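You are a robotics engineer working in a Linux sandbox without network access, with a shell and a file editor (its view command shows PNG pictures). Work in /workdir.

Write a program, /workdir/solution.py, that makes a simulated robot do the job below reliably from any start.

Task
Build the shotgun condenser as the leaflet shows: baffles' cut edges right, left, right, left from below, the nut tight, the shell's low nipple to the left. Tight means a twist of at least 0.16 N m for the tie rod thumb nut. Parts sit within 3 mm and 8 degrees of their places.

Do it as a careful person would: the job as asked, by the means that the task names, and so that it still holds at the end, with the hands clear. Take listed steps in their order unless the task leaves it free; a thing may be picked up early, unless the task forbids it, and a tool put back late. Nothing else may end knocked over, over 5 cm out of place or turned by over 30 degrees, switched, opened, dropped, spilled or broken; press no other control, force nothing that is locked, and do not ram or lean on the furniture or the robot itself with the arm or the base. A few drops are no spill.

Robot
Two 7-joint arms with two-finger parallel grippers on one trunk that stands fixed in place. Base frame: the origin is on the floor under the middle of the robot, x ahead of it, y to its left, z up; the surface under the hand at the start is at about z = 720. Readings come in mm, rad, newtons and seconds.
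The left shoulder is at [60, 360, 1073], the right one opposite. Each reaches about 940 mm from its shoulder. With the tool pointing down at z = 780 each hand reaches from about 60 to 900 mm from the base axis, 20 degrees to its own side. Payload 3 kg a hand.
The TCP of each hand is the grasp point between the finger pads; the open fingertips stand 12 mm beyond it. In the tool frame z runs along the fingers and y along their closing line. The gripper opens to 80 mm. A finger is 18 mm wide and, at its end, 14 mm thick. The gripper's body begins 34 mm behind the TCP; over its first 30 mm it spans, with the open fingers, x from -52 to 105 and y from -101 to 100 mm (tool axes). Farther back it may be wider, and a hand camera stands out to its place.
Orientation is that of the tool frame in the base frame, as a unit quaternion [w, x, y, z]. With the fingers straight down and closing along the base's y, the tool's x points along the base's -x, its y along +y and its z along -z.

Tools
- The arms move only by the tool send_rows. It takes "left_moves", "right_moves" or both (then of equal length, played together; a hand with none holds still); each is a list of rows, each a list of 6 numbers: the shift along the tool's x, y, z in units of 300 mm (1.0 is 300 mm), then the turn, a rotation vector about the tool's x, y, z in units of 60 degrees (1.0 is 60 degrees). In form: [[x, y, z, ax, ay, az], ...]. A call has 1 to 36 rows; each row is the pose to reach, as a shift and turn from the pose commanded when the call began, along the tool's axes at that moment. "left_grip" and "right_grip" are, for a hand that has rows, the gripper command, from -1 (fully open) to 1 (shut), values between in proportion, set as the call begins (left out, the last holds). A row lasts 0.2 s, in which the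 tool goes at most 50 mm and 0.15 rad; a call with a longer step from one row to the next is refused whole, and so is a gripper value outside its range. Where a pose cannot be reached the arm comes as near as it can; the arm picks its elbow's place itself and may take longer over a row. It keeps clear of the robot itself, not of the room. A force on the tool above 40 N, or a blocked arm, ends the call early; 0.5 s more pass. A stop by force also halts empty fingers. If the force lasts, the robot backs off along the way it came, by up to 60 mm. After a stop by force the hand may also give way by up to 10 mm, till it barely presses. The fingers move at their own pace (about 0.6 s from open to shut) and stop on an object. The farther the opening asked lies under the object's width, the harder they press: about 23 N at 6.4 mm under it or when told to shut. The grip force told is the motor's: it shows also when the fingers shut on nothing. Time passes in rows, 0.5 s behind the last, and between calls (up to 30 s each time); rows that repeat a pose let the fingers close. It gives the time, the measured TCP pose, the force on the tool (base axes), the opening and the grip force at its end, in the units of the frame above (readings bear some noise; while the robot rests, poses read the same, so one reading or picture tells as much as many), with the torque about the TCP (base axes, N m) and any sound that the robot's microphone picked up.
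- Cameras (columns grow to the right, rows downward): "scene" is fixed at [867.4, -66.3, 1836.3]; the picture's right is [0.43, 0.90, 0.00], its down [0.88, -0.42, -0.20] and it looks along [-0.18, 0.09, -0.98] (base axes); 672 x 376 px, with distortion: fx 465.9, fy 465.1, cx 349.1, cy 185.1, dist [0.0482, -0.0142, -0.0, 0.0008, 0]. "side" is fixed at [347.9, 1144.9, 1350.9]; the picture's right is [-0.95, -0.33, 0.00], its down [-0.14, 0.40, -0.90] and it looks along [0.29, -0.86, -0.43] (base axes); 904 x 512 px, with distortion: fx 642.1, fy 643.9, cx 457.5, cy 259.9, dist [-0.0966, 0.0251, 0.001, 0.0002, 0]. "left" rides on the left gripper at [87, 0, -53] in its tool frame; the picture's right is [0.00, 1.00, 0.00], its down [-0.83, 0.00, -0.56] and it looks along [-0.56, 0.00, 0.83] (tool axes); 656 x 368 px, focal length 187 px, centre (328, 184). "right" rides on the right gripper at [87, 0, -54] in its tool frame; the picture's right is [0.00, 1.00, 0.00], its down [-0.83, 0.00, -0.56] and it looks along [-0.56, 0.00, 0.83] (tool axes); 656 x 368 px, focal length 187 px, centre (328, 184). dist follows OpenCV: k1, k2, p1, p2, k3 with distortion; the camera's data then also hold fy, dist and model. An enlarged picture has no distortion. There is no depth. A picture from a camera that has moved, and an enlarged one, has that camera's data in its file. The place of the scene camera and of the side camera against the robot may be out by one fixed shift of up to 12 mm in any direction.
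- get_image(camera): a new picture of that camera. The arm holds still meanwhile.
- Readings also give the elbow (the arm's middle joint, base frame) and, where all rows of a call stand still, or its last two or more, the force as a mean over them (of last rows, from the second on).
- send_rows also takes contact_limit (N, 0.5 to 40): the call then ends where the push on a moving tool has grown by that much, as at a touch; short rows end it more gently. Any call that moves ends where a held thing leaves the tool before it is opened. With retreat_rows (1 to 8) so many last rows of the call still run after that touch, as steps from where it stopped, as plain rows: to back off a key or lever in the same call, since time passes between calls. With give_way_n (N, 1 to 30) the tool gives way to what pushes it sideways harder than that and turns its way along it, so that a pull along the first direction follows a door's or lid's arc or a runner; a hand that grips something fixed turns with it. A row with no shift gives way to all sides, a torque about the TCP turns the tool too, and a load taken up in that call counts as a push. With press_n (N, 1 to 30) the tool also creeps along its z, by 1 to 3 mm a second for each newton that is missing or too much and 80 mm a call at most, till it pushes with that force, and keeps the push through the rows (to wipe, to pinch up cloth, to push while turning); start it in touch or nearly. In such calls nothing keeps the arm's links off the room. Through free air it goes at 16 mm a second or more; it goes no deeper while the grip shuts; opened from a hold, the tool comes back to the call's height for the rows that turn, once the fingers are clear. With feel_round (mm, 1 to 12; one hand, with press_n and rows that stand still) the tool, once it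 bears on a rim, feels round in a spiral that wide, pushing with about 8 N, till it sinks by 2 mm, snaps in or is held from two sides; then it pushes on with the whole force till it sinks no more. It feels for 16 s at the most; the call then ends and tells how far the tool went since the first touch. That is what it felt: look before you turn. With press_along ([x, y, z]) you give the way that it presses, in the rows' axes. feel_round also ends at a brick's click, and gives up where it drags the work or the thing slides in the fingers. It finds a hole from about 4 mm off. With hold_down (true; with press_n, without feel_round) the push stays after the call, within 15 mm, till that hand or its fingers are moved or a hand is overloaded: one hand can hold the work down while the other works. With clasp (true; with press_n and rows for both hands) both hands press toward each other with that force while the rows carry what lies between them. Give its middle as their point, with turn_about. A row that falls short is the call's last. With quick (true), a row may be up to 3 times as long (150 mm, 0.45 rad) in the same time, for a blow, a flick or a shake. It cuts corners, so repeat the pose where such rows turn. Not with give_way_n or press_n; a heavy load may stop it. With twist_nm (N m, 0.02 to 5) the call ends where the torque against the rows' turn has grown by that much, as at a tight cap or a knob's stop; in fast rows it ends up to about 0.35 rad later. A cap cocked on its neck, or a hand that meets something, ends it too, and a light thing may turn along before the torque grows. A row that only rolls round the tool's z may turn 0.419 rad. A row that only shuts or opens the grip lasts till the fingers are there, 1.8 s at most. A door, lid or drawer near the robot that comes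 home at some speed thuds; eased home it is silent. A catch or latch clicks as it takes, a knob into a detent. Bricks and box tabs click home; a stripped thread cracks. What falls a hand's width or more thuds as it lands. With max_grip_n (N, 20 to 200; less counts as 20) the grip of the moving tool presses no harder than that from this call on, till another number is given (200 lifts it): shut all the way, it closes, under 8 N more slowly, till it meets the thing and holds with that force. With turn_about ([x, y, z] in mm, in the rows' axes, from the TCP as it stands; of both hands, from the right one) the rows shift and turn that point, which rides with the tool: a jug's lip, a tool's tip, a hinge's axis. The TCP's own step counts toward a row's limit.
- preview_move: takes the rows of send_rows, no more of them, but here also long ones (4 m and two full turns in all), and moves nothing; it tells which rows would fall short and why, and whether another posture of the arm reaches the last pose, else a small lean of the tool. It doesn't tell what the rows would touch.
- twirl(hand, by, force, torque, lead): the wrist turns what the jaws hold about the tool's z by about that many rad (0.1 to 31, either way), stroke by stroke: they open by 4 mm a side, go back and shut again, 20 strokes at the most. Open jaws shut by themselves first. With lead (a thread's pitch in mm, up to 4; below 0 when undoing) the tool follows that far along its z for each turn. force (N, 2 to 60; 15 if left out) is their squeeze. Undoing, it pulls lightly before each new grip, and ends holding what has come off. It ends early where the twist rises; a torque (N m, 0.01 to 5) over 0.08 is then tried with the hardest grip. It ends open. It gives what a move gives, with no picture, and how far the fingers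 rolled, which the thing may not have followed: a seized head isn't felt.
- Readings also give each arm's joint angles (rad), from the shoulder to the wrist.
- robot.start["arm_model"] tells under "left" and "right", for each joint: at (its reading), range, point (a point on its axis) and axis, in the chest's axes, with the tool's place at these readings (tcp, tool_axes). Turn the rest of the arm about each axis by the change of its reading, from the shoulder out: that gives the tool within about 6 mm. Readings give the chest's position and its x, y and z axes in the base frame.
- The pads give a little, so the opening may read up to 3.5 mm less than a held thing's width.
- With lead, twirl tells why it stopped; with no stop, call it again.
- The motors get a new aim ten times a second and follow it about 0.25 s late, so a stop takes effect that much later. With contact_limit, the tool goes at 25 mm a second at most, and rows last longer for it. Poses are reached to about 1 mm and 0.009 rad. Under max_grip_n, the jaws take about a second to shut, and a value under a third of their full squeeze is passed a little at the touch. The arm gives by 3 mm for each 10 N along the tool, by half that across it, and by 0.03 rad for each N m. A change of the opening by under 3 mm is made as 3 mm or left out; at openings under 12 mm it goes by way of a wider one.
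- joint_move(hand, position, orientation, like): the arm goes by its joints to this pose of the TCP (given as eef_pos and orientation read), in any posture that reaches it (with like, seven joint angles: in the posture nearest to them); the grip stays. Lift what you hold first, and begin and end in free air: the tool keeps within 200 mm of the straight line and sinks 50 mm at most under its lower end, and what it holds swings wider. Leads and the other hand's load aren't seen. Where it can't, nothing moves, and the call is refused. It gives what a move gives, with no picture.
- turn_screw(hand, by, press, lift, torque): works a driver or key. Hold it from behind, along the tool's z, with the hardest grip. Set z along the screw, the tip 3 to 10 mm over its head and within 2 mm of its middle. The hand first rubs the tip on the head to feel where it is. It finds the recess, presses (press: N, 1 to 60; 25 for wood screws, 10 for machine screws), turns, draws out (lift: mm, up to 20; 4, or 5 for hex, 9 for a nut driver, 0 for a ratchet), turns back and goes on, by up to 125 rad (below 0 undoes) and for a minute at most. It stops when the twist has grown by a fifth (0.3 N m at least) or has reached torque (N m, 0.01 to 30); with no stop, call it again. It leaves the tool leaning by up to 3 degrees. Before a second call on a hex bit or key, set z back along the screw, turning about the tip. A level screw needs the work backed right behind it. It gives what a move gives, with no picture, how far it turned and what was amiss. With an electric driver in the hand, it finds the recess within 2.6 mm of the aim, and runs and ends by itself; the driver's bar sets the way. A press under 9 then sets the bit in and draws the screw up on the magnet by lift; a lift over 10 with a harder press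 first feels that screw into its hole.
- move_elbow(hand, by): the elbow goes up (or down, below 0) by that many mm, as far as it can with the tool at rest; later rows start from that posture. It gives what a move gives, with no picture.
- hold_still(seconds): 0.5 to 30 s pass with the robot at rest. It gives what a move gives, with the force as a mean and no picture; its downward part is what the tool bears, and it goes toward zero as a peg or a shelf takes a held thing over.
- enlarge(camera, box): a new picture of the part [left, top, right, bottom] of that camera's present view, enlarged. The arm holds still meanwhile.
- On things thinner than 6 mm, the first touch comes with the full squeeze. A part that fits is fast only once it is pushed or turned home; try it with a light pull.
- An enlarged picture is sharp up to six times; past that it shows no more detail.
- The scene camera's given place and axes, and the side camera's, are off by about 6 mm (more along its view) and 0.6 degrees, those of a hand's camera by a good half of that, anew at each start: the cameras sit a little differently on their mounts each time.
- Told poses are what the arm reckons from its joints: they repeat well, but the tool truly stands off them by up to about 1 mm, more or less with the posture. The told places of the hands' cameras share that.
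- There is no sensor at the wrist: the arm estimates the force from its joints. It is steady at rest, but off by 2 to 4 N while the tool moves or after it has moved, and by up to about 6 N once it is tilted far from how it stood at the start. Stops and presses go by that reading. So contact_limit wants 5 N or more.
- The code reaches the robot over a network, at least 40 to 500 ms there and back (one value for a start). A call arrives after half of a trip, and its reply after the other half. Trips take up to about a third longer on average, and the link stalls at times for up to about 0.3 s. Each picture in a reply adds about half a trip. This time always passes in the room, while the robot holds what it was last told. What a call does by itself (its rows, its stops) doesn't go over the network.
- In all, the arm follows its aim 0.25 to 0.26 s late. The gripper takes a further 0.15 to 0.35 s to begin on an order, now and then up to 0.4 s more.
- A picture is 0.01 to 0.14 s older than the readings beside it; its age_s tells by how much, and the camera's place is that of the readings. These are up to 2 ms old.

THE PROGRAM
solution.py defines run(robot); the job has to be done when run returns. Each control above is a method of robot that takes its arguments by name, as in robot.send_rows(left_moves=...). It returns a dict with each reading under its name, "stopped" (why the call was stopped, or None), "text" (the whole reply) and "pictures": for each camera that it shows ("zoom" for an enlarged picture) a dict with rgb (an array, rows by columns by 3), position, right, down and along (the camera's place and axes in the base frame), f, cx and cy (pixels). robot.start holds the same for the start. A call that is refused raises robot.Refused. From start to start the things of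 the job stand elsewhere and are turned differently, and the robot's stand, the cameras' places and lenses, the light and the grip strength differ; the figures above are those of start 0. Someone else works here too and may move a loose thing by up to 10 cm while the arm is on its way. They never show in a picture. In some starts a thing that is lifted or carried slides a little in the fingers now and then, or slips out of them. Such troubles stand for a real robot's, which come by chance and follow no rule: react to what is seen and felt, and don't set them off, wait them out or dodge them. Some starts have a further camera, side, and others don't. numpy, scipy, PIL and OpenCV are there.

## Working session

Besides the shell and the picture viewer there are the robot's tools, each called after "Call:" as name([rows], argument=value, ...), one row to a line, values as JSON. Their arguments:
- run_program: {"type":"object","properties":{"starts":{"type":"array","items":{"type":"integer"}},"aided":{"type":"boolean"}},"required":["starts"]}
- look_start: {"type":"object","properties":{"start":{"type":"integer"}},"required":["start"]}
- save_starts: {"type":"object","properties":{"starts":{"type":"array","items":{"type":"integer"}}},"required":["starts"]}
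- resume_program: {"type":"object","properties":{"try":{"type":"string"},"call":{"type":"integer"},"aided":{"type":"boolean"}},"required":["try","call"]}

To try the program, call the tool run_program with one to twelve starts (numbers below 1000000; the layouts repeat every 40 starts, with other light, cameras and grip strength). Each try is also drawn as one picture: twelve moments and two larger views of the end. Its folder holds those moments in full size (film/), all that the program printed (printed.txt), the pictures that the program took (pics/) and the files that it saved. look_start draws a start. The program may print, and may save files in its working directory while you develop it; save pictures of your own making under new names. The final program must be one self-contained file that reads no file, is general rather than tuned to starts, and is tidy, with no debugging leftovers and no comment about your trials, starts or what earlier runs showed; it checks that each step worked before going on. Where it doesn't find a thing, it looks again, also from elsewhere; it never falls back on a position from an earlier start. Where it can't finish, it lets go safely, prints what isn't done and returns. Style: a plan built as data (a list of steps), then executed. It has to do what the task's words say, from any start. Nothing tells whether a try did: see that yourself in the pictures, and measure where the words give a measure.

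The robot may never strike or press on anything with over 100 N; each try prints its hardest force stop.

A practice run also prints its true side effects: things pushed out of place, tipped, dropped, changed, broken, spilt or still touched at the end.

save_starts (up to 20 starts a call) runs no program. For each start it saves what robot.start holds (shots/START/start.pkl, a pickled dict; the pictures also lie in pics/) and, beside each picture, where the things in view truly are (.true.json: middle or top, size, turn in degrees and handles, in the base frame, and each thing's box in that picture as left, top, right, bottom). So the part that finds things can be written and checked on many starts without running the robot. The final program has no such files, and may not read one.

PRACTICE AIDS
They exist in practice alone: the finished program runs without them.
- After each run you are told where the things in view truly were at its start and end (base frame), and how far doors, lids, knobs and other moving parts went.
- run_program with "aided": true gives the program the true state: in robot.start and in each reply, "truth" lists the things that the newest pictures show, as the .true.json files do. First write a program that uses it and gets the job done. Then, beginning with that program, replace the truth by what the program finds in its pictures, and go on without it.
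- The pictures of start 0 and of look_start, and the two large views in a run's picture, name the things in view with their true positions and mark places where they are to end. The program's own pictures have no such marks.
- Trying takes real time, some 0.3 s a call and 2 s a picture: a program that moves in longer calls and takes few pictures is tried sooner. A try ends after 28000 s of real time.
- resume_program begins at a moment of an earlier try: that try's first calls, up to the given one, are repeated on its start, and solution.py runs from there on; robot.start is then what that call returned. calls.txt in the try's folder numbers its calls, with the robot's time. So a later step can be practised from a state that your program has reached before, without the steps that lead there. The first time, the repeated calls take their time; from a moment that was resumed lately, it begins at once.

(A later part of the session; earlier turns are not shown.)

View /workdir/v/a.png

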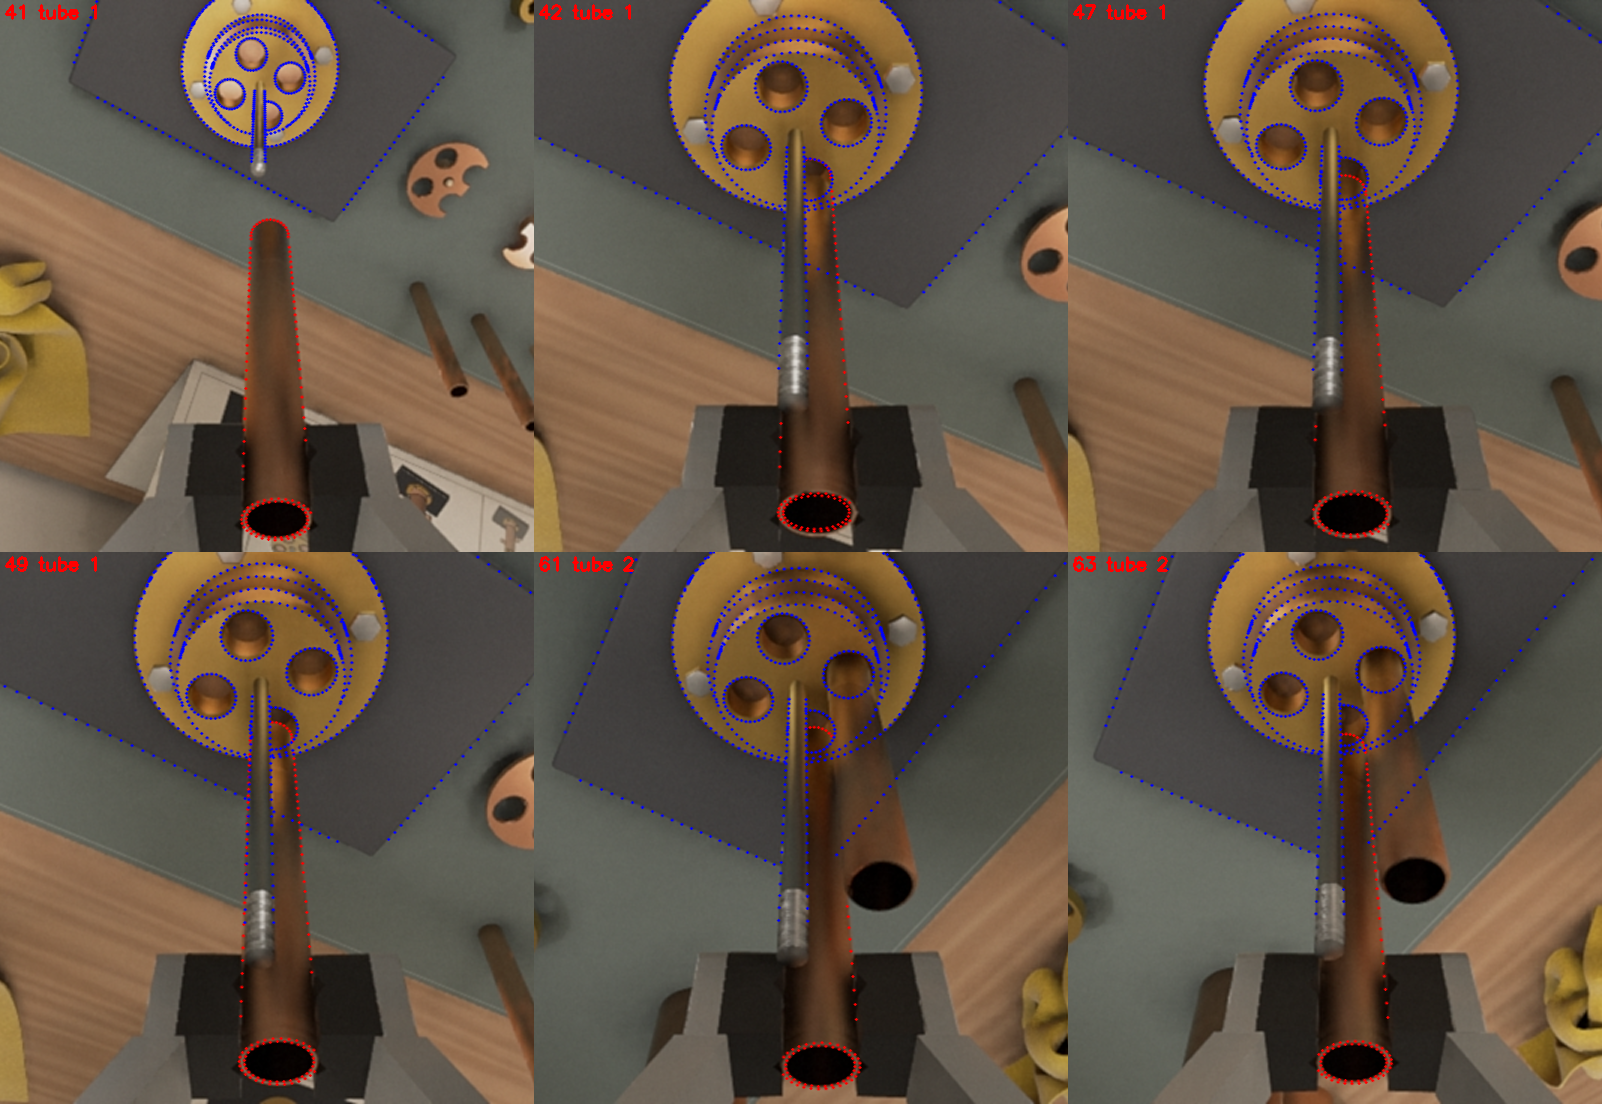

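```bash
cd /workdir && wc -l src/*.py && cat src/10_geometry.py src/20_kit.py
```

```text
  249 src/10_geometry.py
  176 src/20_kit.py
  176 src/30_vision.py
   91 src/35_finding.py
  113 src/40_hand.py
  145 src/50_holds.py
  168 src/60_bench.py
  176 src/70_work.py
  101 src/80_plan.py
   59 src/base0.py
   28 src/dev_log.py
   28 src/exp_survey.py
 1510 total
"""Builds the shotgun condenser.

The hand cameras are calibrated on the condenser's base. Every part is then found by matching
its edges, taken, measured in the fingers against the base, put on and checked in a picture.
Lengths are in mm, angles in degrees unless a name says otherwise, poses are 4 x 4 matrices.
"""
import functools
import itertools
from dataclasses import dataclass

import cv2
import numpy as np
from scipy.spatial.transform import Rotation

# ---------------------------------------------------------------- poses

X, Y, Z = np.eye(3)
DOWN = np.diag([-1.0, 1.0, -1.0, 1.0])


def shift(x=0.0, y=0.0, z=0.0):
    pose = np.eye(4)
    pose[:3, 3] = x, y, z
    return pose


def turn(axis, degrees):
    pose = np.eye(4)
    pose[:3, :3] = Rotation.from_rotvec(np.multiply(axis, degrees), degrees=True).as_matrix()
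    return pose


def inverse(pose):
    return np.linalg.inv(pose)


def apply(pose, points):
    return np.asarray(points, float) @ pose[:3, :3].T + pose[:3, 3]


def unit(vectors):
    return vectors / (np.linalg.norm(vectors, axis=-1, keepdims=True) + 1e-12)


def rotation_of(pose):
    """The pose's turn as a rotation vector."""
    return Rotation.from_matrix(pose[:3, :3]).as_rotvec(degrees=True)


def twist(vector):
    """The pose of a shift and a rotation vector."""
    return shift(*vector[:3]) @ turn(vector[3:], 1.0)


def about(point, motion):
    """The motion, carried out about a point."""
    return shift(*point) @ motion @ shift(*-np.asarray(point))


def raised(pose, height):
    return shift(z=height) @ pose


def apart(a, b):
    """The distance and the angle between two poses."""
    change = inverse(a) @ b
    return np.linalg.norm(change[:3, 3]), np.degrees(np.arccos(np.clip((change[:3, :3].trace() - 1) / 2, -1, 1)))


def angle_between(a, b):
    return np.degrees(np.arccos(np.clip(unit(a) @ unit(b), -1, 1)))


def bearing(vector):
    return np.degrees(np.arctan2(vector[1], vector[0]))


def wrap(degrees, middle=0.0, period=360.0):
    return (degrees - middle + period / 2) % period - period / 2 + middle


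def tool_turn(yaw, pitch=0.0, roll=0.0):
    """Fingers down; a positive pitch points them away from the hand's camera."""
    return turn(Z, yaw) @ turn(X, roll) @ turn(Y, -pitch) @ DOWN


def tool_angles(pose):
    """The yaw, pitch and roll of tool_turn."""
    return np.degrees([np.arctan2(-pose[0, 1], pose[1, 1]), np.arctan2(-pose[2, 0], -pose[2, 2]),
                       np.arcsin(np.clip(pose[2, 1], -1, 1))])


# ---------------------------------------------------------------- shapes

class Solids:
    """Boxes and cylinders, each given as (pose of its middle, half sizes, is round)."""

    def __init__(self, members):
        self.members = list(members)
        self.poses = np.array([m[0] for m in self.members]).reshape(-1, 4, 4)
        self.halves = np.array([m[1] for m in self.members], float).reshape(-1, 1, 3)
        self.round = np.array([m[2] for m in self.members], bool).reshape(-1, 1)

    def __add__(self, other):
        return Solids(self.members + other.members)

    def at(self, pose):
        return Solids((pose @ p, half, is_round) for p, half, is_round in self.members)

    def near(self, point, distance):
        return Solids(itertools.compress(self.members, self.distances(np.array([point]))[:, 0] < distance))

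    def local(self, points):
        return (points[None] - self.poses[:, None, :3, 3]) @ self.poses[:, :3, :3]

    def distances(self, points):
        local = self.local(points)
        over = np.abs(local) - self.halves
        radial = np.hypot(local[..., 0], local[..., 1]) - self.halves[..., 0]
        over[..., 0] = np.where(self.round, radial, over[..., 0])
        over[..., 1] = np.where(self.round, -1e3, over[..., 1])
        outside = np.linalg.norm(np.maximum(over, 0), axis=-1)
        return outside + np.minimum(over.max(-1), 0)

    def distance(self, points):
        """The least distance of the points from the solids, below zero inside one."""
        return self.distances(points).min(initial=1e3)

    def hide(self, points, eye):
        """Which of the points a solid hides from the eye."""
        start = self.local(points)
        way = self.local(eye[None]) - start + 1e-9
        half = self.halves - 0.25
        ends = np.stack([(-half - start) / way, (half - start) / way])
        enter, leave = ends.min(0).max(-1), ends.max(0).min(-1)
        a = (way[..., :2] ** 2).sum(-1)
        b = (way[..., :2] * start[..., :2]).sum(-1)
        root = np.sqrt(np.maximum(b * b - a * ((start[..., :2] ** 2).sum(-1) - half[..., 0] ** 2), 0))
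        enter = np.where(self.round, np.maximum(enter, (-b - root) / a), enter)
        leave = np.where(self.round, np.minimum(leave, (-b + root) / a), leave)
        return (np.maximum(enter, 0) < np.minimum(leave, 1)).any(0)


class Shape:
    """A rigid thing: its sharp edges, its round walls, its solids and points on its surface."""

    def __init__(self):
        self.edges = np.zeros((0, 2, 3))
        self.walls = []
        self.solids = Solids([])
        self.cloud = np.zeros((0, 3))

    def joined(self, other, pose=np.eye(4)):
        both = Shape()
        both.edges = self.edges
        both.add_edge(apply(pose, other.edges[:, 0]), other.edges[:, 1] @ pose[:3, :3].T)
        both.walls = self.walls + [(apply(pose, a), apply(pose, b), ra, rb) for a, b, ra, rb in other.walls]
        both.solids = self.solids + other.solids.at(pose)
        both.cloud = np.concatenate([self.cloud, apply(pose, other.cloud)])
        return both

    def near(self, point, distance):
        """The solids and surface points about a place."""
        piece = Shape()
        piece.solids = self.solids.near(point, distance)
        piece.cloud = self.cloud[np.linalg.norm(self.cloud - point, axis=1) < distance]
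        return piece

    def clearance(self, other, pose):
        """The gap to another shape that stands at the pose."""
        return min(self.solids.distance(apply(pose, other.cloud)),
                   other.solids.distance(apply(inverse(pose), self.cloud)))

    @staticmethod
    def circle(radius, z, count):
        angles = (np.arange(count) + 0.5) * 2 * np.pi / count
        out = np.stack([np.cos(angles), np.sin(angles), np.zeros(count)], 1)
        return radius * out + z * Z, np.cross(Z, out)

    def add_edge(self, points, tangents):
        self.edges = np.concatenate([self.edges, np.stack([points, tangents], 1)])
        return self

    def ring(self, radius, z, on=np.eye(4)):
        points, tangents = self.circle(radius, z, int(20 + 2 * radius))
        return self.add_edge(apply(on, points), tangents @ on[:3, :3].T)

    def line(self, a, b):
        way = np.subtract(b, a, dtype=float)
        count = int(4 + np.linalg.norm(way) / 6)
        points = np.add(a, np.linspace(0.1, 0.9, count)[:, None] * way)
        return self.add_edge(points, np.tile(unit(way), (count, 1)))

    def keep_edges(self, test):
        self.edges = self.edges[test(self.edges[:, 0])]
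        return self

    def barrel(self, z0, z1, r0, r1=None, on=np.eye(4), outlined=True):
        """A cylinder, or a cone's frustum, along z."""
        r1 = r0 if r1 is None else r1
        if outlined:
            self.walls.append((apply(on, z0 * Z), apply(on, z1 * Z), r0, r1))
        count = 1 if r0 == r1 else 5
        heights, radii = np.linspace(z0, z1, count + 1), np.linspace(r0, r1, count + 1)
        for k in range(count):
            radius, half = radii[k:k + 2].min(), (heights[k + 1] - heights[k]) / 2
            self.solids += Solids([(on @ shift(z=heights[k] + half), (radius, radius, half), True)])
        for t in np.linspace(0, 1, int(2 + (z1 - z0) / 12)):
            radius = r0 + t * (r1 - r0)
            points = self.circle(radius, z0 + t * (z1 - z0), int(6 + 1.2 * radius))[0]
            self.cloud = np.concatenate([self.cloud, apply(on, points)])
        return self

    def box(self, xs, ys, zs, on=np.eye(4), spacing=20.0):
        low, high = np.sort([xs, ys, zs], axis=1).T.astype(float)
        self.solids += Solids([(on @ shift(*(low + high) / 2), (high - low) / 2, False)])
        if spacing:
            steps = [np.linspace(a, b, int(2 + (b - a) / spacing)) for a, b in zip(low, high)]
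            grid = np.stack(np.meshgrid(*steps), -1).reshape(-1, 3)
            on_edge = ((grid == low) | (grid == high)).sum(1) >= 2
            self.cloud = np.concatenate([self.cloud, apply(on, grid[on_edge])])
        return self

    def outline(self, pose, eye, blockers=None):
        """Points and tangents of the edges that show from the eye."""
        eye_local = apply(inverse(pose), eye)
        pieces = [self.edges]
        for a, b, ra, rb in self.walls:
            length = np.linalg.norm(b - a)
            axis = (b - a) / length
            height = (eye_local - a) @ axis
            out = eye_local - a - height * axis
            cosine = (ra + (rb - ra) * height / length) / (np.linalg.norm(out) + 1e-9)
            if abs(cosine) > 0.9:
                continue
            t = np.linspace(0.08, 0.92, int(5 + length / 4))[:, None]
            for side in (-1, 1):
                rim = cosine * unit(out) + side * np.sqrt(1 - cosine ** 2) * np.cross(axis, unit(out))
                way = b + rb * rim - a - ra * rim
                pieces.append(np.stack([a + ra * rim + t * way, np.tile(unit(way), (len(t), 1))], 1))
        edges = np.concatenate(pieces)
        edges = edges[~self.solids.hide(edges[:, 0], eye_local)]
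        points, tangents = apply(pose, edges[:, 0]), edges[:, 1] @ pose[:3, :3].T
        if blockers is not None:
            shown = ~blockers.hide(points, eye)
            points, tangents = points[shown], tangents[shown]
        return points, tangents


# ---------------------------------------------------------------- the kit
# A part's origin is the middle of its underside as built. The station's origin is where the
# tie rod's axis meets the mat's top.

HOLES = [(11, 11), (11, -11), (-11, -11), (-11, 11)]
TABLE_Z, PLATE_Z, SEAT_Z, PLUG_Z, ROD_TIP_Z = -12.0, 16.0, 36.0, 48.0, 151.0
TUBE_LENGTH, SHELL_LENGTH, SPACER_HEIGHT, BAFFLE_THICKNESS, SHEET_THICKNESS = 103.0, 103.7, 15.0, 2.0, 6.0
CUT_Y = 13.5
MAT_X, MAT_Y = (-170, 126), (-417, 417)
TUBE_PEGS = [(80, y) for y in (180, 240, 300, 360)]
BAFFLE_PINS = [(0, y) for y in (135, 215, 295, 375)]
SPACER_PEGS = [(-80, y) for y in (165, 215, 265, 315, 365)]
SHEET_PIN, NUT_PEG, SHELL_DISC = (-60, -190), (-60, -290), (65, -220)
PIN_SEAT_Z = 12.0


def base_shape():
    shape = Shape().box((-60, 60), (-90, 90), (0, PLATE_Z))
    corners = [(-59.3, -89.3), (59.3, -89.3), (59.3, 89.3), (-59.3, 89.3)]
    for a, b in zip(corners, corners[1:] + corners[:1]):
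        shape.line((*a, PLATE_Z), (*b, PLATE_Z))
    for z0, z1, radius in ((PLATE_Z, 22, 42), (22, SEAT_Z, 28.5), (SEAT_Z, PLUG_Z, 25)):
        shape.barrel(z0, z1, radius).ring(radius, z0).ring(radius, z1)
    for hole in HOLES:
        shape.ring(7.45, PLUG_Z, shift(*hole))
    return shape.barrel(PLUG_Z, ROD_TIP_Z, 2.45)


def tube_shape():
    return Shape().barrel(0, TUBE_LENGTH, 6.35).ring(6.35, 0).ring(6.35, TUBE_LENGTH).ring(5.55, TUBE_LENGTH)


def spacer_shape():
    shape = Shape().barrel(0, SPACER_HEIGHT, 7.6)
    for z in (0, SPACER_HEIGHT):
        shape.ring(7.6, z).ring(3.9, z)
    return shape


def baffle_shape():
    top = BAFFLE_THICKNESS
    shape = Shape().barrel(0, top, 24.8, outlined=False).ring(24.8, 0).ring(24.8, top).ring(3.2, top)
    for hole in HOLES:
        shape.ring(7.2, top, shift(*hole))
    shape.keep_edges(lambda points: points[:, 1] < CUT_Y - 0.5)
    shape.cloud = shape.cloud[shape.cloud[:, 1] < CUT_Y]
    return shape.line((-4.2, CUT_Y, top), (4.2, CUT_Y, top))


def sheet_shape():
    top = SHEET_THICKNESS
    shape = Shape().barrel(0, top, 25, outlined=False).ring(25, 0).ring(25, top).ring(3.9, top)
    for hole in HOLES:
        shape.ring(7.65, top, shift(*hole))
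    return shape


def nut_shape():
    shape = Shape().barrel(0, 3.5, 7.6, outlined=False).barrel(3.5, 15.5, 11.3)
    return shape.ring(7.6, 0).ring(2.85, 0).ring(11.3, 3.6).ring(10.8, 15.5).ring(2.85, 15.5)


def shell_shape(nipples=True):
    """The low nipple points along +y."""
    shape = Shape().barrel(0, SHELL_LENGTH, 26.8).ring(26.8, 0).ring(26.8, SHELL_LENGTH)
    for z, side in ((31, 1), (SHELL_LENGTH - 31, -1)) if nipples else ():
        on = shift(z=z) @ turn(X, -90 * side)
        shape.barrel(28, 45, 5.5, on=on).barrel(45, 52, 6.2, 5.0, on=on).ring(5.0, 52, on).ring(6.5, 27.5, on)
    return shape


def cone_shape():
    shape = Shape().barrel(0, 17.5, 28.7).barrel(17.5, 48, 26.2, 11.3).barrel(48, 68, 11.3)
    return shape.ring(28.7, 0).ring(28.7, 17.5).ring(11.3, 48).ring(11.3, 68).ring(10.0, 68)


def fixtures_shape():
    """The table, the mat with its pegs, and the room that the leaflet's easel may take."""
    shape = Shape().box((-800, 800), (-1200, 1200), (TABLE_Z - 60, TABLE_Z), spacing=None)
    shape.box(MAT_X, MAT_Y, (TABLE_Z - 60, 0), spacing=None)
    posts = ([(p, 5.2, 25) for p in TUBE_PEGS] + [(p, 2.6, 8) for p in SPACER_PEGS]
             + [(p, 9, PIN_SEAT_Z) for p in BAFFLE_PINS + [SHEET_PIN]]
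             + [(p, 2.6, 19) for p in BAFFLE_PINS + [SHEET_PIN]] + [(NUT_PEG, 2.2, 5), (SHELL_DISC, 23, 6)])
    for place, radius, height in posts:
        shape.barrel(0, height, radius, on=shift(*place))
    return shape.box((0, 30), (70, 700), (0, 300), on=shift(165, 0, TABLE_Z) @ turn(Y, 30), spacing=None)


@functools.lru_cache(maxsize=None)
def finger_shape(opening):
    """The fingers in the tool's frame."""
    shape = Shape()
    for side in (-1, 1):
        inner = side * opening / 2
        shape.box((-9, 9), (inner, inner + side * 14), (-7, 12), spacing=6)
        shape.box((-10, 10), (inner + side * 6, inner + side * 21), (-16, -7), spacing=10)
        shape.box((-11, 11), (inner + side * 3, inner + side * 27), (-34, -16), spacing=10)
    return shape


def palm_shape():
    """The gripper's body, its camera and the wrist in the tool's frame, with some room to spare."""
    return (Shape().box((-25, 25), (-105, 105), (-105, -31)).box((-59, 35), (-27, 27), (-105, -48))
            .box((22, 117), (-23, 23), (-120, -52)).box((-65, 65), (-65, 65), (-270, -105), spacing=60))


BASE, PALM = base_shape(), palm_shape()
GROUND = BASE.joined(fixtures_shape())


@dataclass(eq=False)
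class Kind:
    """A kind of part: how it looks, how it can lie and how it can be held."""
    name: str
    shape: Shape
    height: float
    width: float                    # between the fingers
    grip_height: float              # where on its axis the pads take it
    attitudes: dict                 # for each tilt in which it can rest, the yaws that look different
    tolerance: float                # the step in which it is searched for
    homes: tuple = ()               # its poses on the kit's pegs
    period: int = 0                 # the turn about its axis that leaves it the same; 0 for any
    flip: np.ndarray = None         # the axis of a half turn that leaves it the same
    spins: tuple = tuple(range(0, 360, 15))     # the tool's yaws at which it can be held
    plain: Shape = None             # its shape without the features on its side

    @property
    def middle(self):
        return self.height / 2 * Z

    def rests(self, tilts):
        """Its poses on a level top, with its middle over the origin."""
        poses = [turn(Z, yaw) @ turn(X, tilt) @ shift(*-self.middle) for tilt in tilts for yaw in self.attitudes[tilt]]
        return [raised(pose, -apply(pose, self.shape.cloud)[:, 2].min()) for pose in poses]


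TUBE = Kind("tube", tube_shape(), TUBE_LENGTH, 12.7, 97, {0: [0], 90: range(0, 180, 6)}, 2.0, flip=X,
            homes=tuple(shift(*peg) for peg in TUBE_PEGS))
SPACER = Kind("spacer", spacer_shape(), SPACER_HEIGHT, 15.2, 10, {0: [0], 90: range(0, 180, 15)}, 1.2, flip=X)
BAFFLE = Kind("baffle", baffle_shape(), BAFFLE_THICKNESS, 49.6, 1, {0: range(0, 360, 15)}, 1.5, period=360, flip=Y,
              homes=tuple(shift(*pin, PIN_SEAT_Z) @ turn(Z, 180 * k) for k, pin in enumerate(BAFFLE_PINS)),
              spins=(75, 90, 105, 255, 270, 285))
SHEET = Kind("tube sheet", sheet_shape(), SHEET_THICKNESS, 50.0, 4, {0: range(0, 90, 15)}, 1.5, period=90, flip=X,
             homes=(shift(*SHEET_PIN, PIN_SEAT_Z),))
NUT = Kind("thumb nut", nut_shape(), 15.5, 22.6, 10, {0: [0], 180: [0], 90: range(0, 360, 20)}, 1.2)
SHELL = Kind("shell", shell_shape(), SHELL_LENGTH, 53.6, 95, {0: [0], 90: range(0, 180, 6)}, 2.0, period=360, flip=X,
             plain=shell_shape(nipples=False))
CONE = Kind("cone", cone_shape(), 68.0, 22.6, 60, {0: [0], 16: range(0, 360, 45), 109: range(0, 360, 15)}, 2.0)


@dataclass(eq=False)
class Part:
    kind: Kind
    pose: np.ndarray

    @property
    def middle(self):
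        return apply(self.pose, self.kind.middle)

    @property
    def cloud(self):
        return apply(self.pose, self.kind.shape.cloud)

    @property
    def tilt(self):
        return angle_between(self.pose[:3, 2], Z)

    def poses(self):
        """Its pose, and the same turned over where that makes no difference."""
        if self.kind.flip is None:
            return [self.pose]
        return [self.pose, self.pose @ about(self.kind.middle, turn(self.kind.flip, 180))]


def with_parts(shape, parts):
    return functools.reduce(lambda whole, part: whole.joined(part.kind.shape, part.pose), parts, shape)
```

```bash
cd /workdir && cat src/30_vision.py src/35_finding.py
```

```text
# ---------------------------------------------------------------- matching shapes to pictures

def told_pose(picture):
    """The camera's pose as the picture gives it."""
    u, _, vt = np.linalg.svd(np.array([picture["right"], picture["down"], picture["along"]], float).T)
    pose = shift(*picture["position"])
    pose[:3, :3] = u @ vt
    return pose


class View:
    """A picture and its camera in the station's frame; mount corrects the camera's told pose."""

    def __init__(self, picture, station, mount, blockers=None):
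        self.told = inverse(station) @ told_pose(picture)
        self.camera = self.told @ mount
        self.focal = picture["f"]
        self.centre = np.array([picture["cx"], picture["cy"]], float)
        self.image = cv2.GaussianBlur(picture["rgb"].astype(np.float32), (0, 0), 0.8)
        self.size = np.array(self.image.shape[1::-1])
        self.blockers = blockers
        self.fields = {}

    @property
    def eye(self):
        return self.camera[:3, 3]

    def local(self, points):
        return (np.asarray(points, float) - self.eye) @ self.camera[:3, :3]

    def project(self, points):
        local = self.local(points)
        return self.centre + self.focal * local[..., :2] / np.maximum(local[..., 2:], 1.0)

    def pixels_per_mm(self, point):
        return self.focal / max(self.local(point)[2], 20.0)

    def shows(self, pixels, margin=2):
        return ((pixels > margin) & (pixels < self.size - 1 - margin)).all(-1)

    def outline(self, shape, pose, blocked=True):
        """The shape's unhidden edge points, their pixels, and the edge's normals there."""
        points, tangents = shape.outline(pose, self.eye, self.blockers if blocked else None)
        pixels = self.project(points)
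        along = unit(self.project(points + 0.1 * tangents) - pixels)
        return points, pixels, along[:, ::-1] * (1, -1)

    def edge_field(self, scale):
        """Edge strength (0 to 1) and doubled edge angle as a complex picture, shrunk by scale."""
        if scale not in self.fields:
            image = cv2.resize(self.image, None, fx=1 / scale, fy=1 / scale, interpolation=cv2.INTER_AREA)
            if scale > 1:
                image = cv2.GaussianBlur(image, (0, 0), 0.6)
            slope = (cv2.Sobel(image, -1, 1, 0) + 1j * cv2.Sobel(image, -1, 0, 1)) / 8
            doubled = (slope * slope).sum(-1) / ((np.abs(slope) ** 2).sum(-1) + 16.0)
            self.fields[scale] = np.pad(doubled, 1).astype(np.complex64)
        return self.fields[scale]

    def agreement(self, shape, pose, offsets, tolerance, most_points):
        """How well the picture's edges follow the outline, for each offset of the pose."""
        points, _, normals = self.outline(shape, pose, blocked=np.ptp(offsets) < 40)
        if len(points) < 8:
            return np.zeros(len(offsets))
        chosen = np.linspace(0, len(points) - 1, min(len(points), most_points)).astype(int)
        scale = int(np.clip(round(tolerance * self.pixels_per_mm(points.mean(0))), 1, 16))
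        edge_field = self.edge_field(scale)
        local = (self.local(points[chosen])[None] + (offsets @ self.camera[:3, :3])[:, None]).astype(np.float32)
        zoom = np.float32(self.focal / scale) / np.maximum(local[..., 2], 1)
        origin = ((self.centre + 0.5) / scale + 1).astype(np.float32)
        columns = np.clip(local[..., 0] * zoom + origin[0], 0, edge_field.shape[1] - 1).astype(np.int32)
        rows = np.clip(local[..., 1] * zoom + origin[1], 0, edge_field.shape[0] - 1).astype(np.int32)
        expected = (normals[chosen, 0] - 1j * normals[chosen, 1]) ** 2
        return (edge_field[rows, columns] * expected.astype(np.complex64)).real.mean(1)

    def nearest_edges(self, pixels, normals, reach):
        """The signed distance along each normal to the likeliest edge, and a weight for it."""
        steps = np.arange(-reach - 1, reach + 1.01, 0.5)
        line = pixels[:, None] + normals[:, None] * steps[:, None]
        along = (normals[:, ::-1] * (1, -1))[:, None]
        colours = sum(cv2.remap(self.image, (line + k * along).astype(np.float32), None, cv2.INTER_LINEAR,
                                borderMode=cv2.BORDER_REPLICATE) for k in (-1, 0, 1)) / 3
        slope = np.linalg.norm(colours[:, 2:] - colours[:, :-2], axis=2)
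        before, here, after, steps = slope[:, :-2], slope[:, 1:-1], slope[:, 2:], steps[2:-2]
        merit = ((here >= after) & (here > before)) * np.minimum(here, 15) * np.exp(-(steps / reach) ** 2)
        best = np.arange(len(pixels)), merit.argmax(1)
        bend = np.minimum(before[best] - 2 * here[best] + after[best], -1e-6)
        distance = steps[best[1]] + np.clip(0.25 * (before[best] - after[best]) / bend, -0.5, 0.5)
        return distance, np.clip((here[best] - 1.5) / 5, 0, 1) * (merit[best] > 0)

    def constraints(self, shape, pose, reach_mm):
        """Edge points, how their pixels move across the edge per mm, their misses and weights."""
        points, pixels, normals = self.outline(shape, pose)
        shown = self.shows(pixels)
        if not shown.any():
            return np.zeros((0, 3)), np.zeros((0, 3)), np.zeros(0), np.zeros(0), np.zeros(0)
        points, pixels, normals = points[shown], pixels[shown], normals[shown]
        reach = float(np.clip(round(reach_mm * self.pixels_per_mm(points.mean(0))), 2, 24))
        misses, weights = self.nearest_edges(pixels, normals, reach)
        depthwise = -((pixels - self.centre) * normals).sum(1, keepdims=True)
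        slopes = np.hstack([self.focal * normals, depthwise]) / self.local(points)[:, 2:]
        return points, slopes @ self.camera[:3, :3].T, misses, weights, np.full(len(points), reach)


def motion_rows(points, slopes, pose):
    """How the edge pixels move with a twist in the pose's own axes."""
    axes = pose[:3, :3]
    return np.hstack([slopes @ axes, np.radians(np.cross(points - pose[:3, 3], slopes) @ axes)])


def robust_step(rows, misses, weights, reaches, spread, so_far):
    """The change that best explains the misses, held back by the prior's spread."""
    prior = 1 / np.maximum(spread, 1e-4) ** 2
    step = np.zeros(len(prior))
    for _ in range(6):
        trust = weights / (1 + (3 * (misses - rows @ step) / reaches) ** 2) ** 2 / 4
        step = np.linalg.solve((rows.T * trust) @ rows + np.diag(prior), (rows.T * trust) @ misses - prior * so_far)
    return step


def quality(views, shape, pose):
    """The share of the outline that the pictures bear out, from about 0 to 1."""
    return float(np.mean([v.agreement(shape, pose, np.zeros((1, 3)), 0.25, 999)[0] for v in views]))


def refine(views, shape, pose, spread, pivot=None, reach=2.0):
    """Fits the pose to the edges; spread is its doubt as a twist about the pivot's axes."""
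    pivot = pose if pivot is None else pivot
    relative, total = inverse(pivot) @ pose, np.zeros(6)
    for reach_mm in np.geomspace(reach, 0.35, 7):
        found = [v.constraints(shape, pivot @ relative, reach_mm) for v in views]
        points, slopes, *rest = map(np.concatenate, zip(*found))
        step = robust_step(motion_rows(points, slopes, pivot), *rest, np.array(spread, float), total)
        pivot, total = pivot @ twist(step), total + step
    return pivot @ relative


def search(views, shape, poses, offsets, tolerance, count=1, most_points=70):
    """The best matches among the poses, each tried at all offsets, as (score, pose)."""
    matches = []
    for pose in poses:
        scores = sum(v.agreement(shape, pose, offsets, tolerance, most_points) for v in views) / len(views)
        for _ in range(count):
            best = scores.argmax()
            matches.append((float(scores[best]), shift(*offsets[best]) @ pose))
            scores[np.linalg.norm(offsets - offsets[best], axis=1) < 5 * tolerance] = -1
    return sorted(matches, key=lambda match: -match[0])


def grid(step, x=0.0, y=0.0, z=0.0):
    """Offsets within the given distances from zero."""
    axes = [step * np.arange(-int(size / step), int(size / step) + 1) for size in (x, y, z)]
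    return np.stack(np.meshgrid(*axes), -1).reshape(-1, 3)


def calibrate(views, pose):
    """The base's pose and the camera's mount that together fit views from several sides."""
    spread = np.array([20, 20, 20, 0.1, 0.1, 5, 4, 4, 4, 0.5, 0.5, 0.5])
    mount, total = np.eye(4), np.zeros(12)
    seen = [search([v], BASE, [pose], grid(1.0, 14, 14), 1.0, most_points=200)[0][1] for v in views]
    for stage, reach_mm in enumerate((0, 0, 2.5, 2.0, 1.5, 1.0, 0.7, 0.5, 0.4, 0.4)):
        blocks = []
        for view, rough in zip(views, seen):
            points, slopes, misses, weights, reaches = view.constraints(BASE, pose, reach_mm)
            if stage < 2:
                view_shift = view.told @ inverse(view.camera) @ (pose[:3, 3].tolist() + [1])
                misses = slopes @ (view.camera[:3, :3] @ view.told[:3, :3].T @ (rough[:3, 3] - view_shift[:3]))
                weights, reaches = np.full(len(points), 0.02), np.full(len(points), 60.0)
            rows = np.hstack([motion_rows(points, slopes, pose), -motion_rows(points, slopes, view.camera)])
            blocks.append((rows, misses, weights, reaches))
        step = robust_step(*map(np.concatenate, zip(*blocks)), spread, total)
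        pose, mount, total = pose @ twist(step[:6]), mount @ twist(step[6:]), total + step
        for view in views:
            view.camera = view.told @ mount
    return pose, mount


# ---------------------------------------------------------------- finding parts

LEVELS = (TABLE_Z, 0.0, 6.0, PIN_SEAT_Z, PLATE_Z)


def shown_share(view, part, shape):
    shown, whole = (len(view.outline(shape, part.pose, blocked)[0]) for blocked in (True, False))
    return shown / whole


def evidence(view, part, shape):
    """The match of a part, marked down where much of it is hidden."""
    return quality([view], shape, part.pose) * min(1.0, 2 * shown_share(view, part, shape))


def best_of(view, parts, shape):
    return max(((evidence(view, part, shape), part) for part in parts), key=lambda match: match[0])


def borne(view, part):
    """The part, slid along the line of sight onto each top that can bear it."""
    sight = part.middle - view.eye
    for level in LEVELS:
        moved = Part(part.kind, shift(*sight * (level - part.cloud[:, 2].min()) / sight[2]) @ part.pose)
        gap = GROUND.solids.distance(moved.cloud)
        if gap > -4 and min(gap, GROUND.solids.distance(moved.pose[None, :3, 3])) < 1.5:
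            yield moved


def spun(view, part, span=180):
    """The part, turned about its axis to where its side features match best."""
    if part.kind.plain is None:
        return part
    spins = [part.pose @ turn(Z, angle) for angle in range(-span, span, 4)]
    pose = search([view], part.kind.shape, spins, np.zeros((1, 3)), 1.2, most_points=999)[0][1]
    return Part(part.kind, refine([view], part.kind.shape, pose, (0, 0, 0, 0, 0, 5)))


def settled(view, rough):
    """The best fit near a rough pose, as (evidence, part): on a level top or else in any attitude."""
    kind, shape = rough.kind, rough.kind.plain or rough.kind.shape

    def fit(part, spread):
        return Part(kind, refine([view], shape, part.pose, spread, shift(*part.middle), 1.5 * kind.tolerance))

    def centred(part):
        offsets = grid(kind.tolerance / 2, 3 * kind.tolerance, 3 * kind.tolerance)
        return Part(kind, search([view], shape, [part.pose], offsets, kind.tolerance / 2)[0][1])

    starts = list(borne(view, centred(rough))) or [rough]
    score, level = best_of(view, [fit(part, (3, 3, 0.3, 0, 0, 8)) for part in starts], shape)
    free = fit(fit(level, (3, 3, 3, 8, 8, 8)), (3, 3, 3, 8, 8, 8))
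    free_score = evidence(view, free, shape)
    return (free_score, free) if free_score > score + 0.08 else (score, level)


def pieces(middle, half, largest):
    """The middles of equal pieces of an area, and their half size."""
    counts = np.ceil(np.divide(half, largest)).astype(int)
    size = np.divide(half, counts)
    return [middle + (2 * np.array(k) + 1) * size - half for k in np.ndindex(*counts)], size


def leads(view, kind, middle, half, tilts):
    """Rough matches of a kind of part in an area, as (score, part)."""
    places, size = pieces(middle, half, 50)
    poses = [shift(*place) @ rest for rest in kind.rests(tilts) for place in places]
    offsets = grid(kind.tolerance, *size + kind.tolerance)
    matches = search([view], kind.plain or kind.shape, poses, offsets, kind.tolerance, count=4)
    distinct = []
    for score, pose in matches[:200]:
        part = Part(kind, pose)
        if score > 0.2 and all(np.linalg.norm(part.middle - other.middle) > 6 for other in distinct):
            distinct.append(part)
    shape = kind.plain or kind.shape
    distinct = [part for part in distinct if shown_share(view, part, shape) > 0.4]
    return [settled(view, part) for part in distinct[:8]]


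def in_fingers(view, part, tool):
    """The best fit of a held part that may have slid or tipped between the pads, as (evidence, part)."""
    kind, shape = part.kind, part.kind.plain or part.kind.shape
    pivot = tool.copy()
    pivot[:3, 3] = apply(part.pose, kind.grip_height * Z)
    tips = sorted(np.arange(-45, 45.1, np.clip(150 / kind.height, 1.5, 3)), key=abs)
    poses = [pivot @ turn(Y, tip) @ inverse(pivot) @ part.pose for tip in tips]
    slid = search([view], shape, poses, grid(1.0, 9, 0, 12) @ tool[:3, :3].T, 1.0, most_points=120)[0][1]
    fits = [Part(kind, refine([view], shape, pose, (2, 1, 2, 0.7, 5, 3), pivot)) for pose in (part.pose, slid)]
    scores = [evidence(view, fit, shape) for fit in fits]
    best = int(scores[1] > scores[0] + 0.04)
    return scores[best], fits[best]
```

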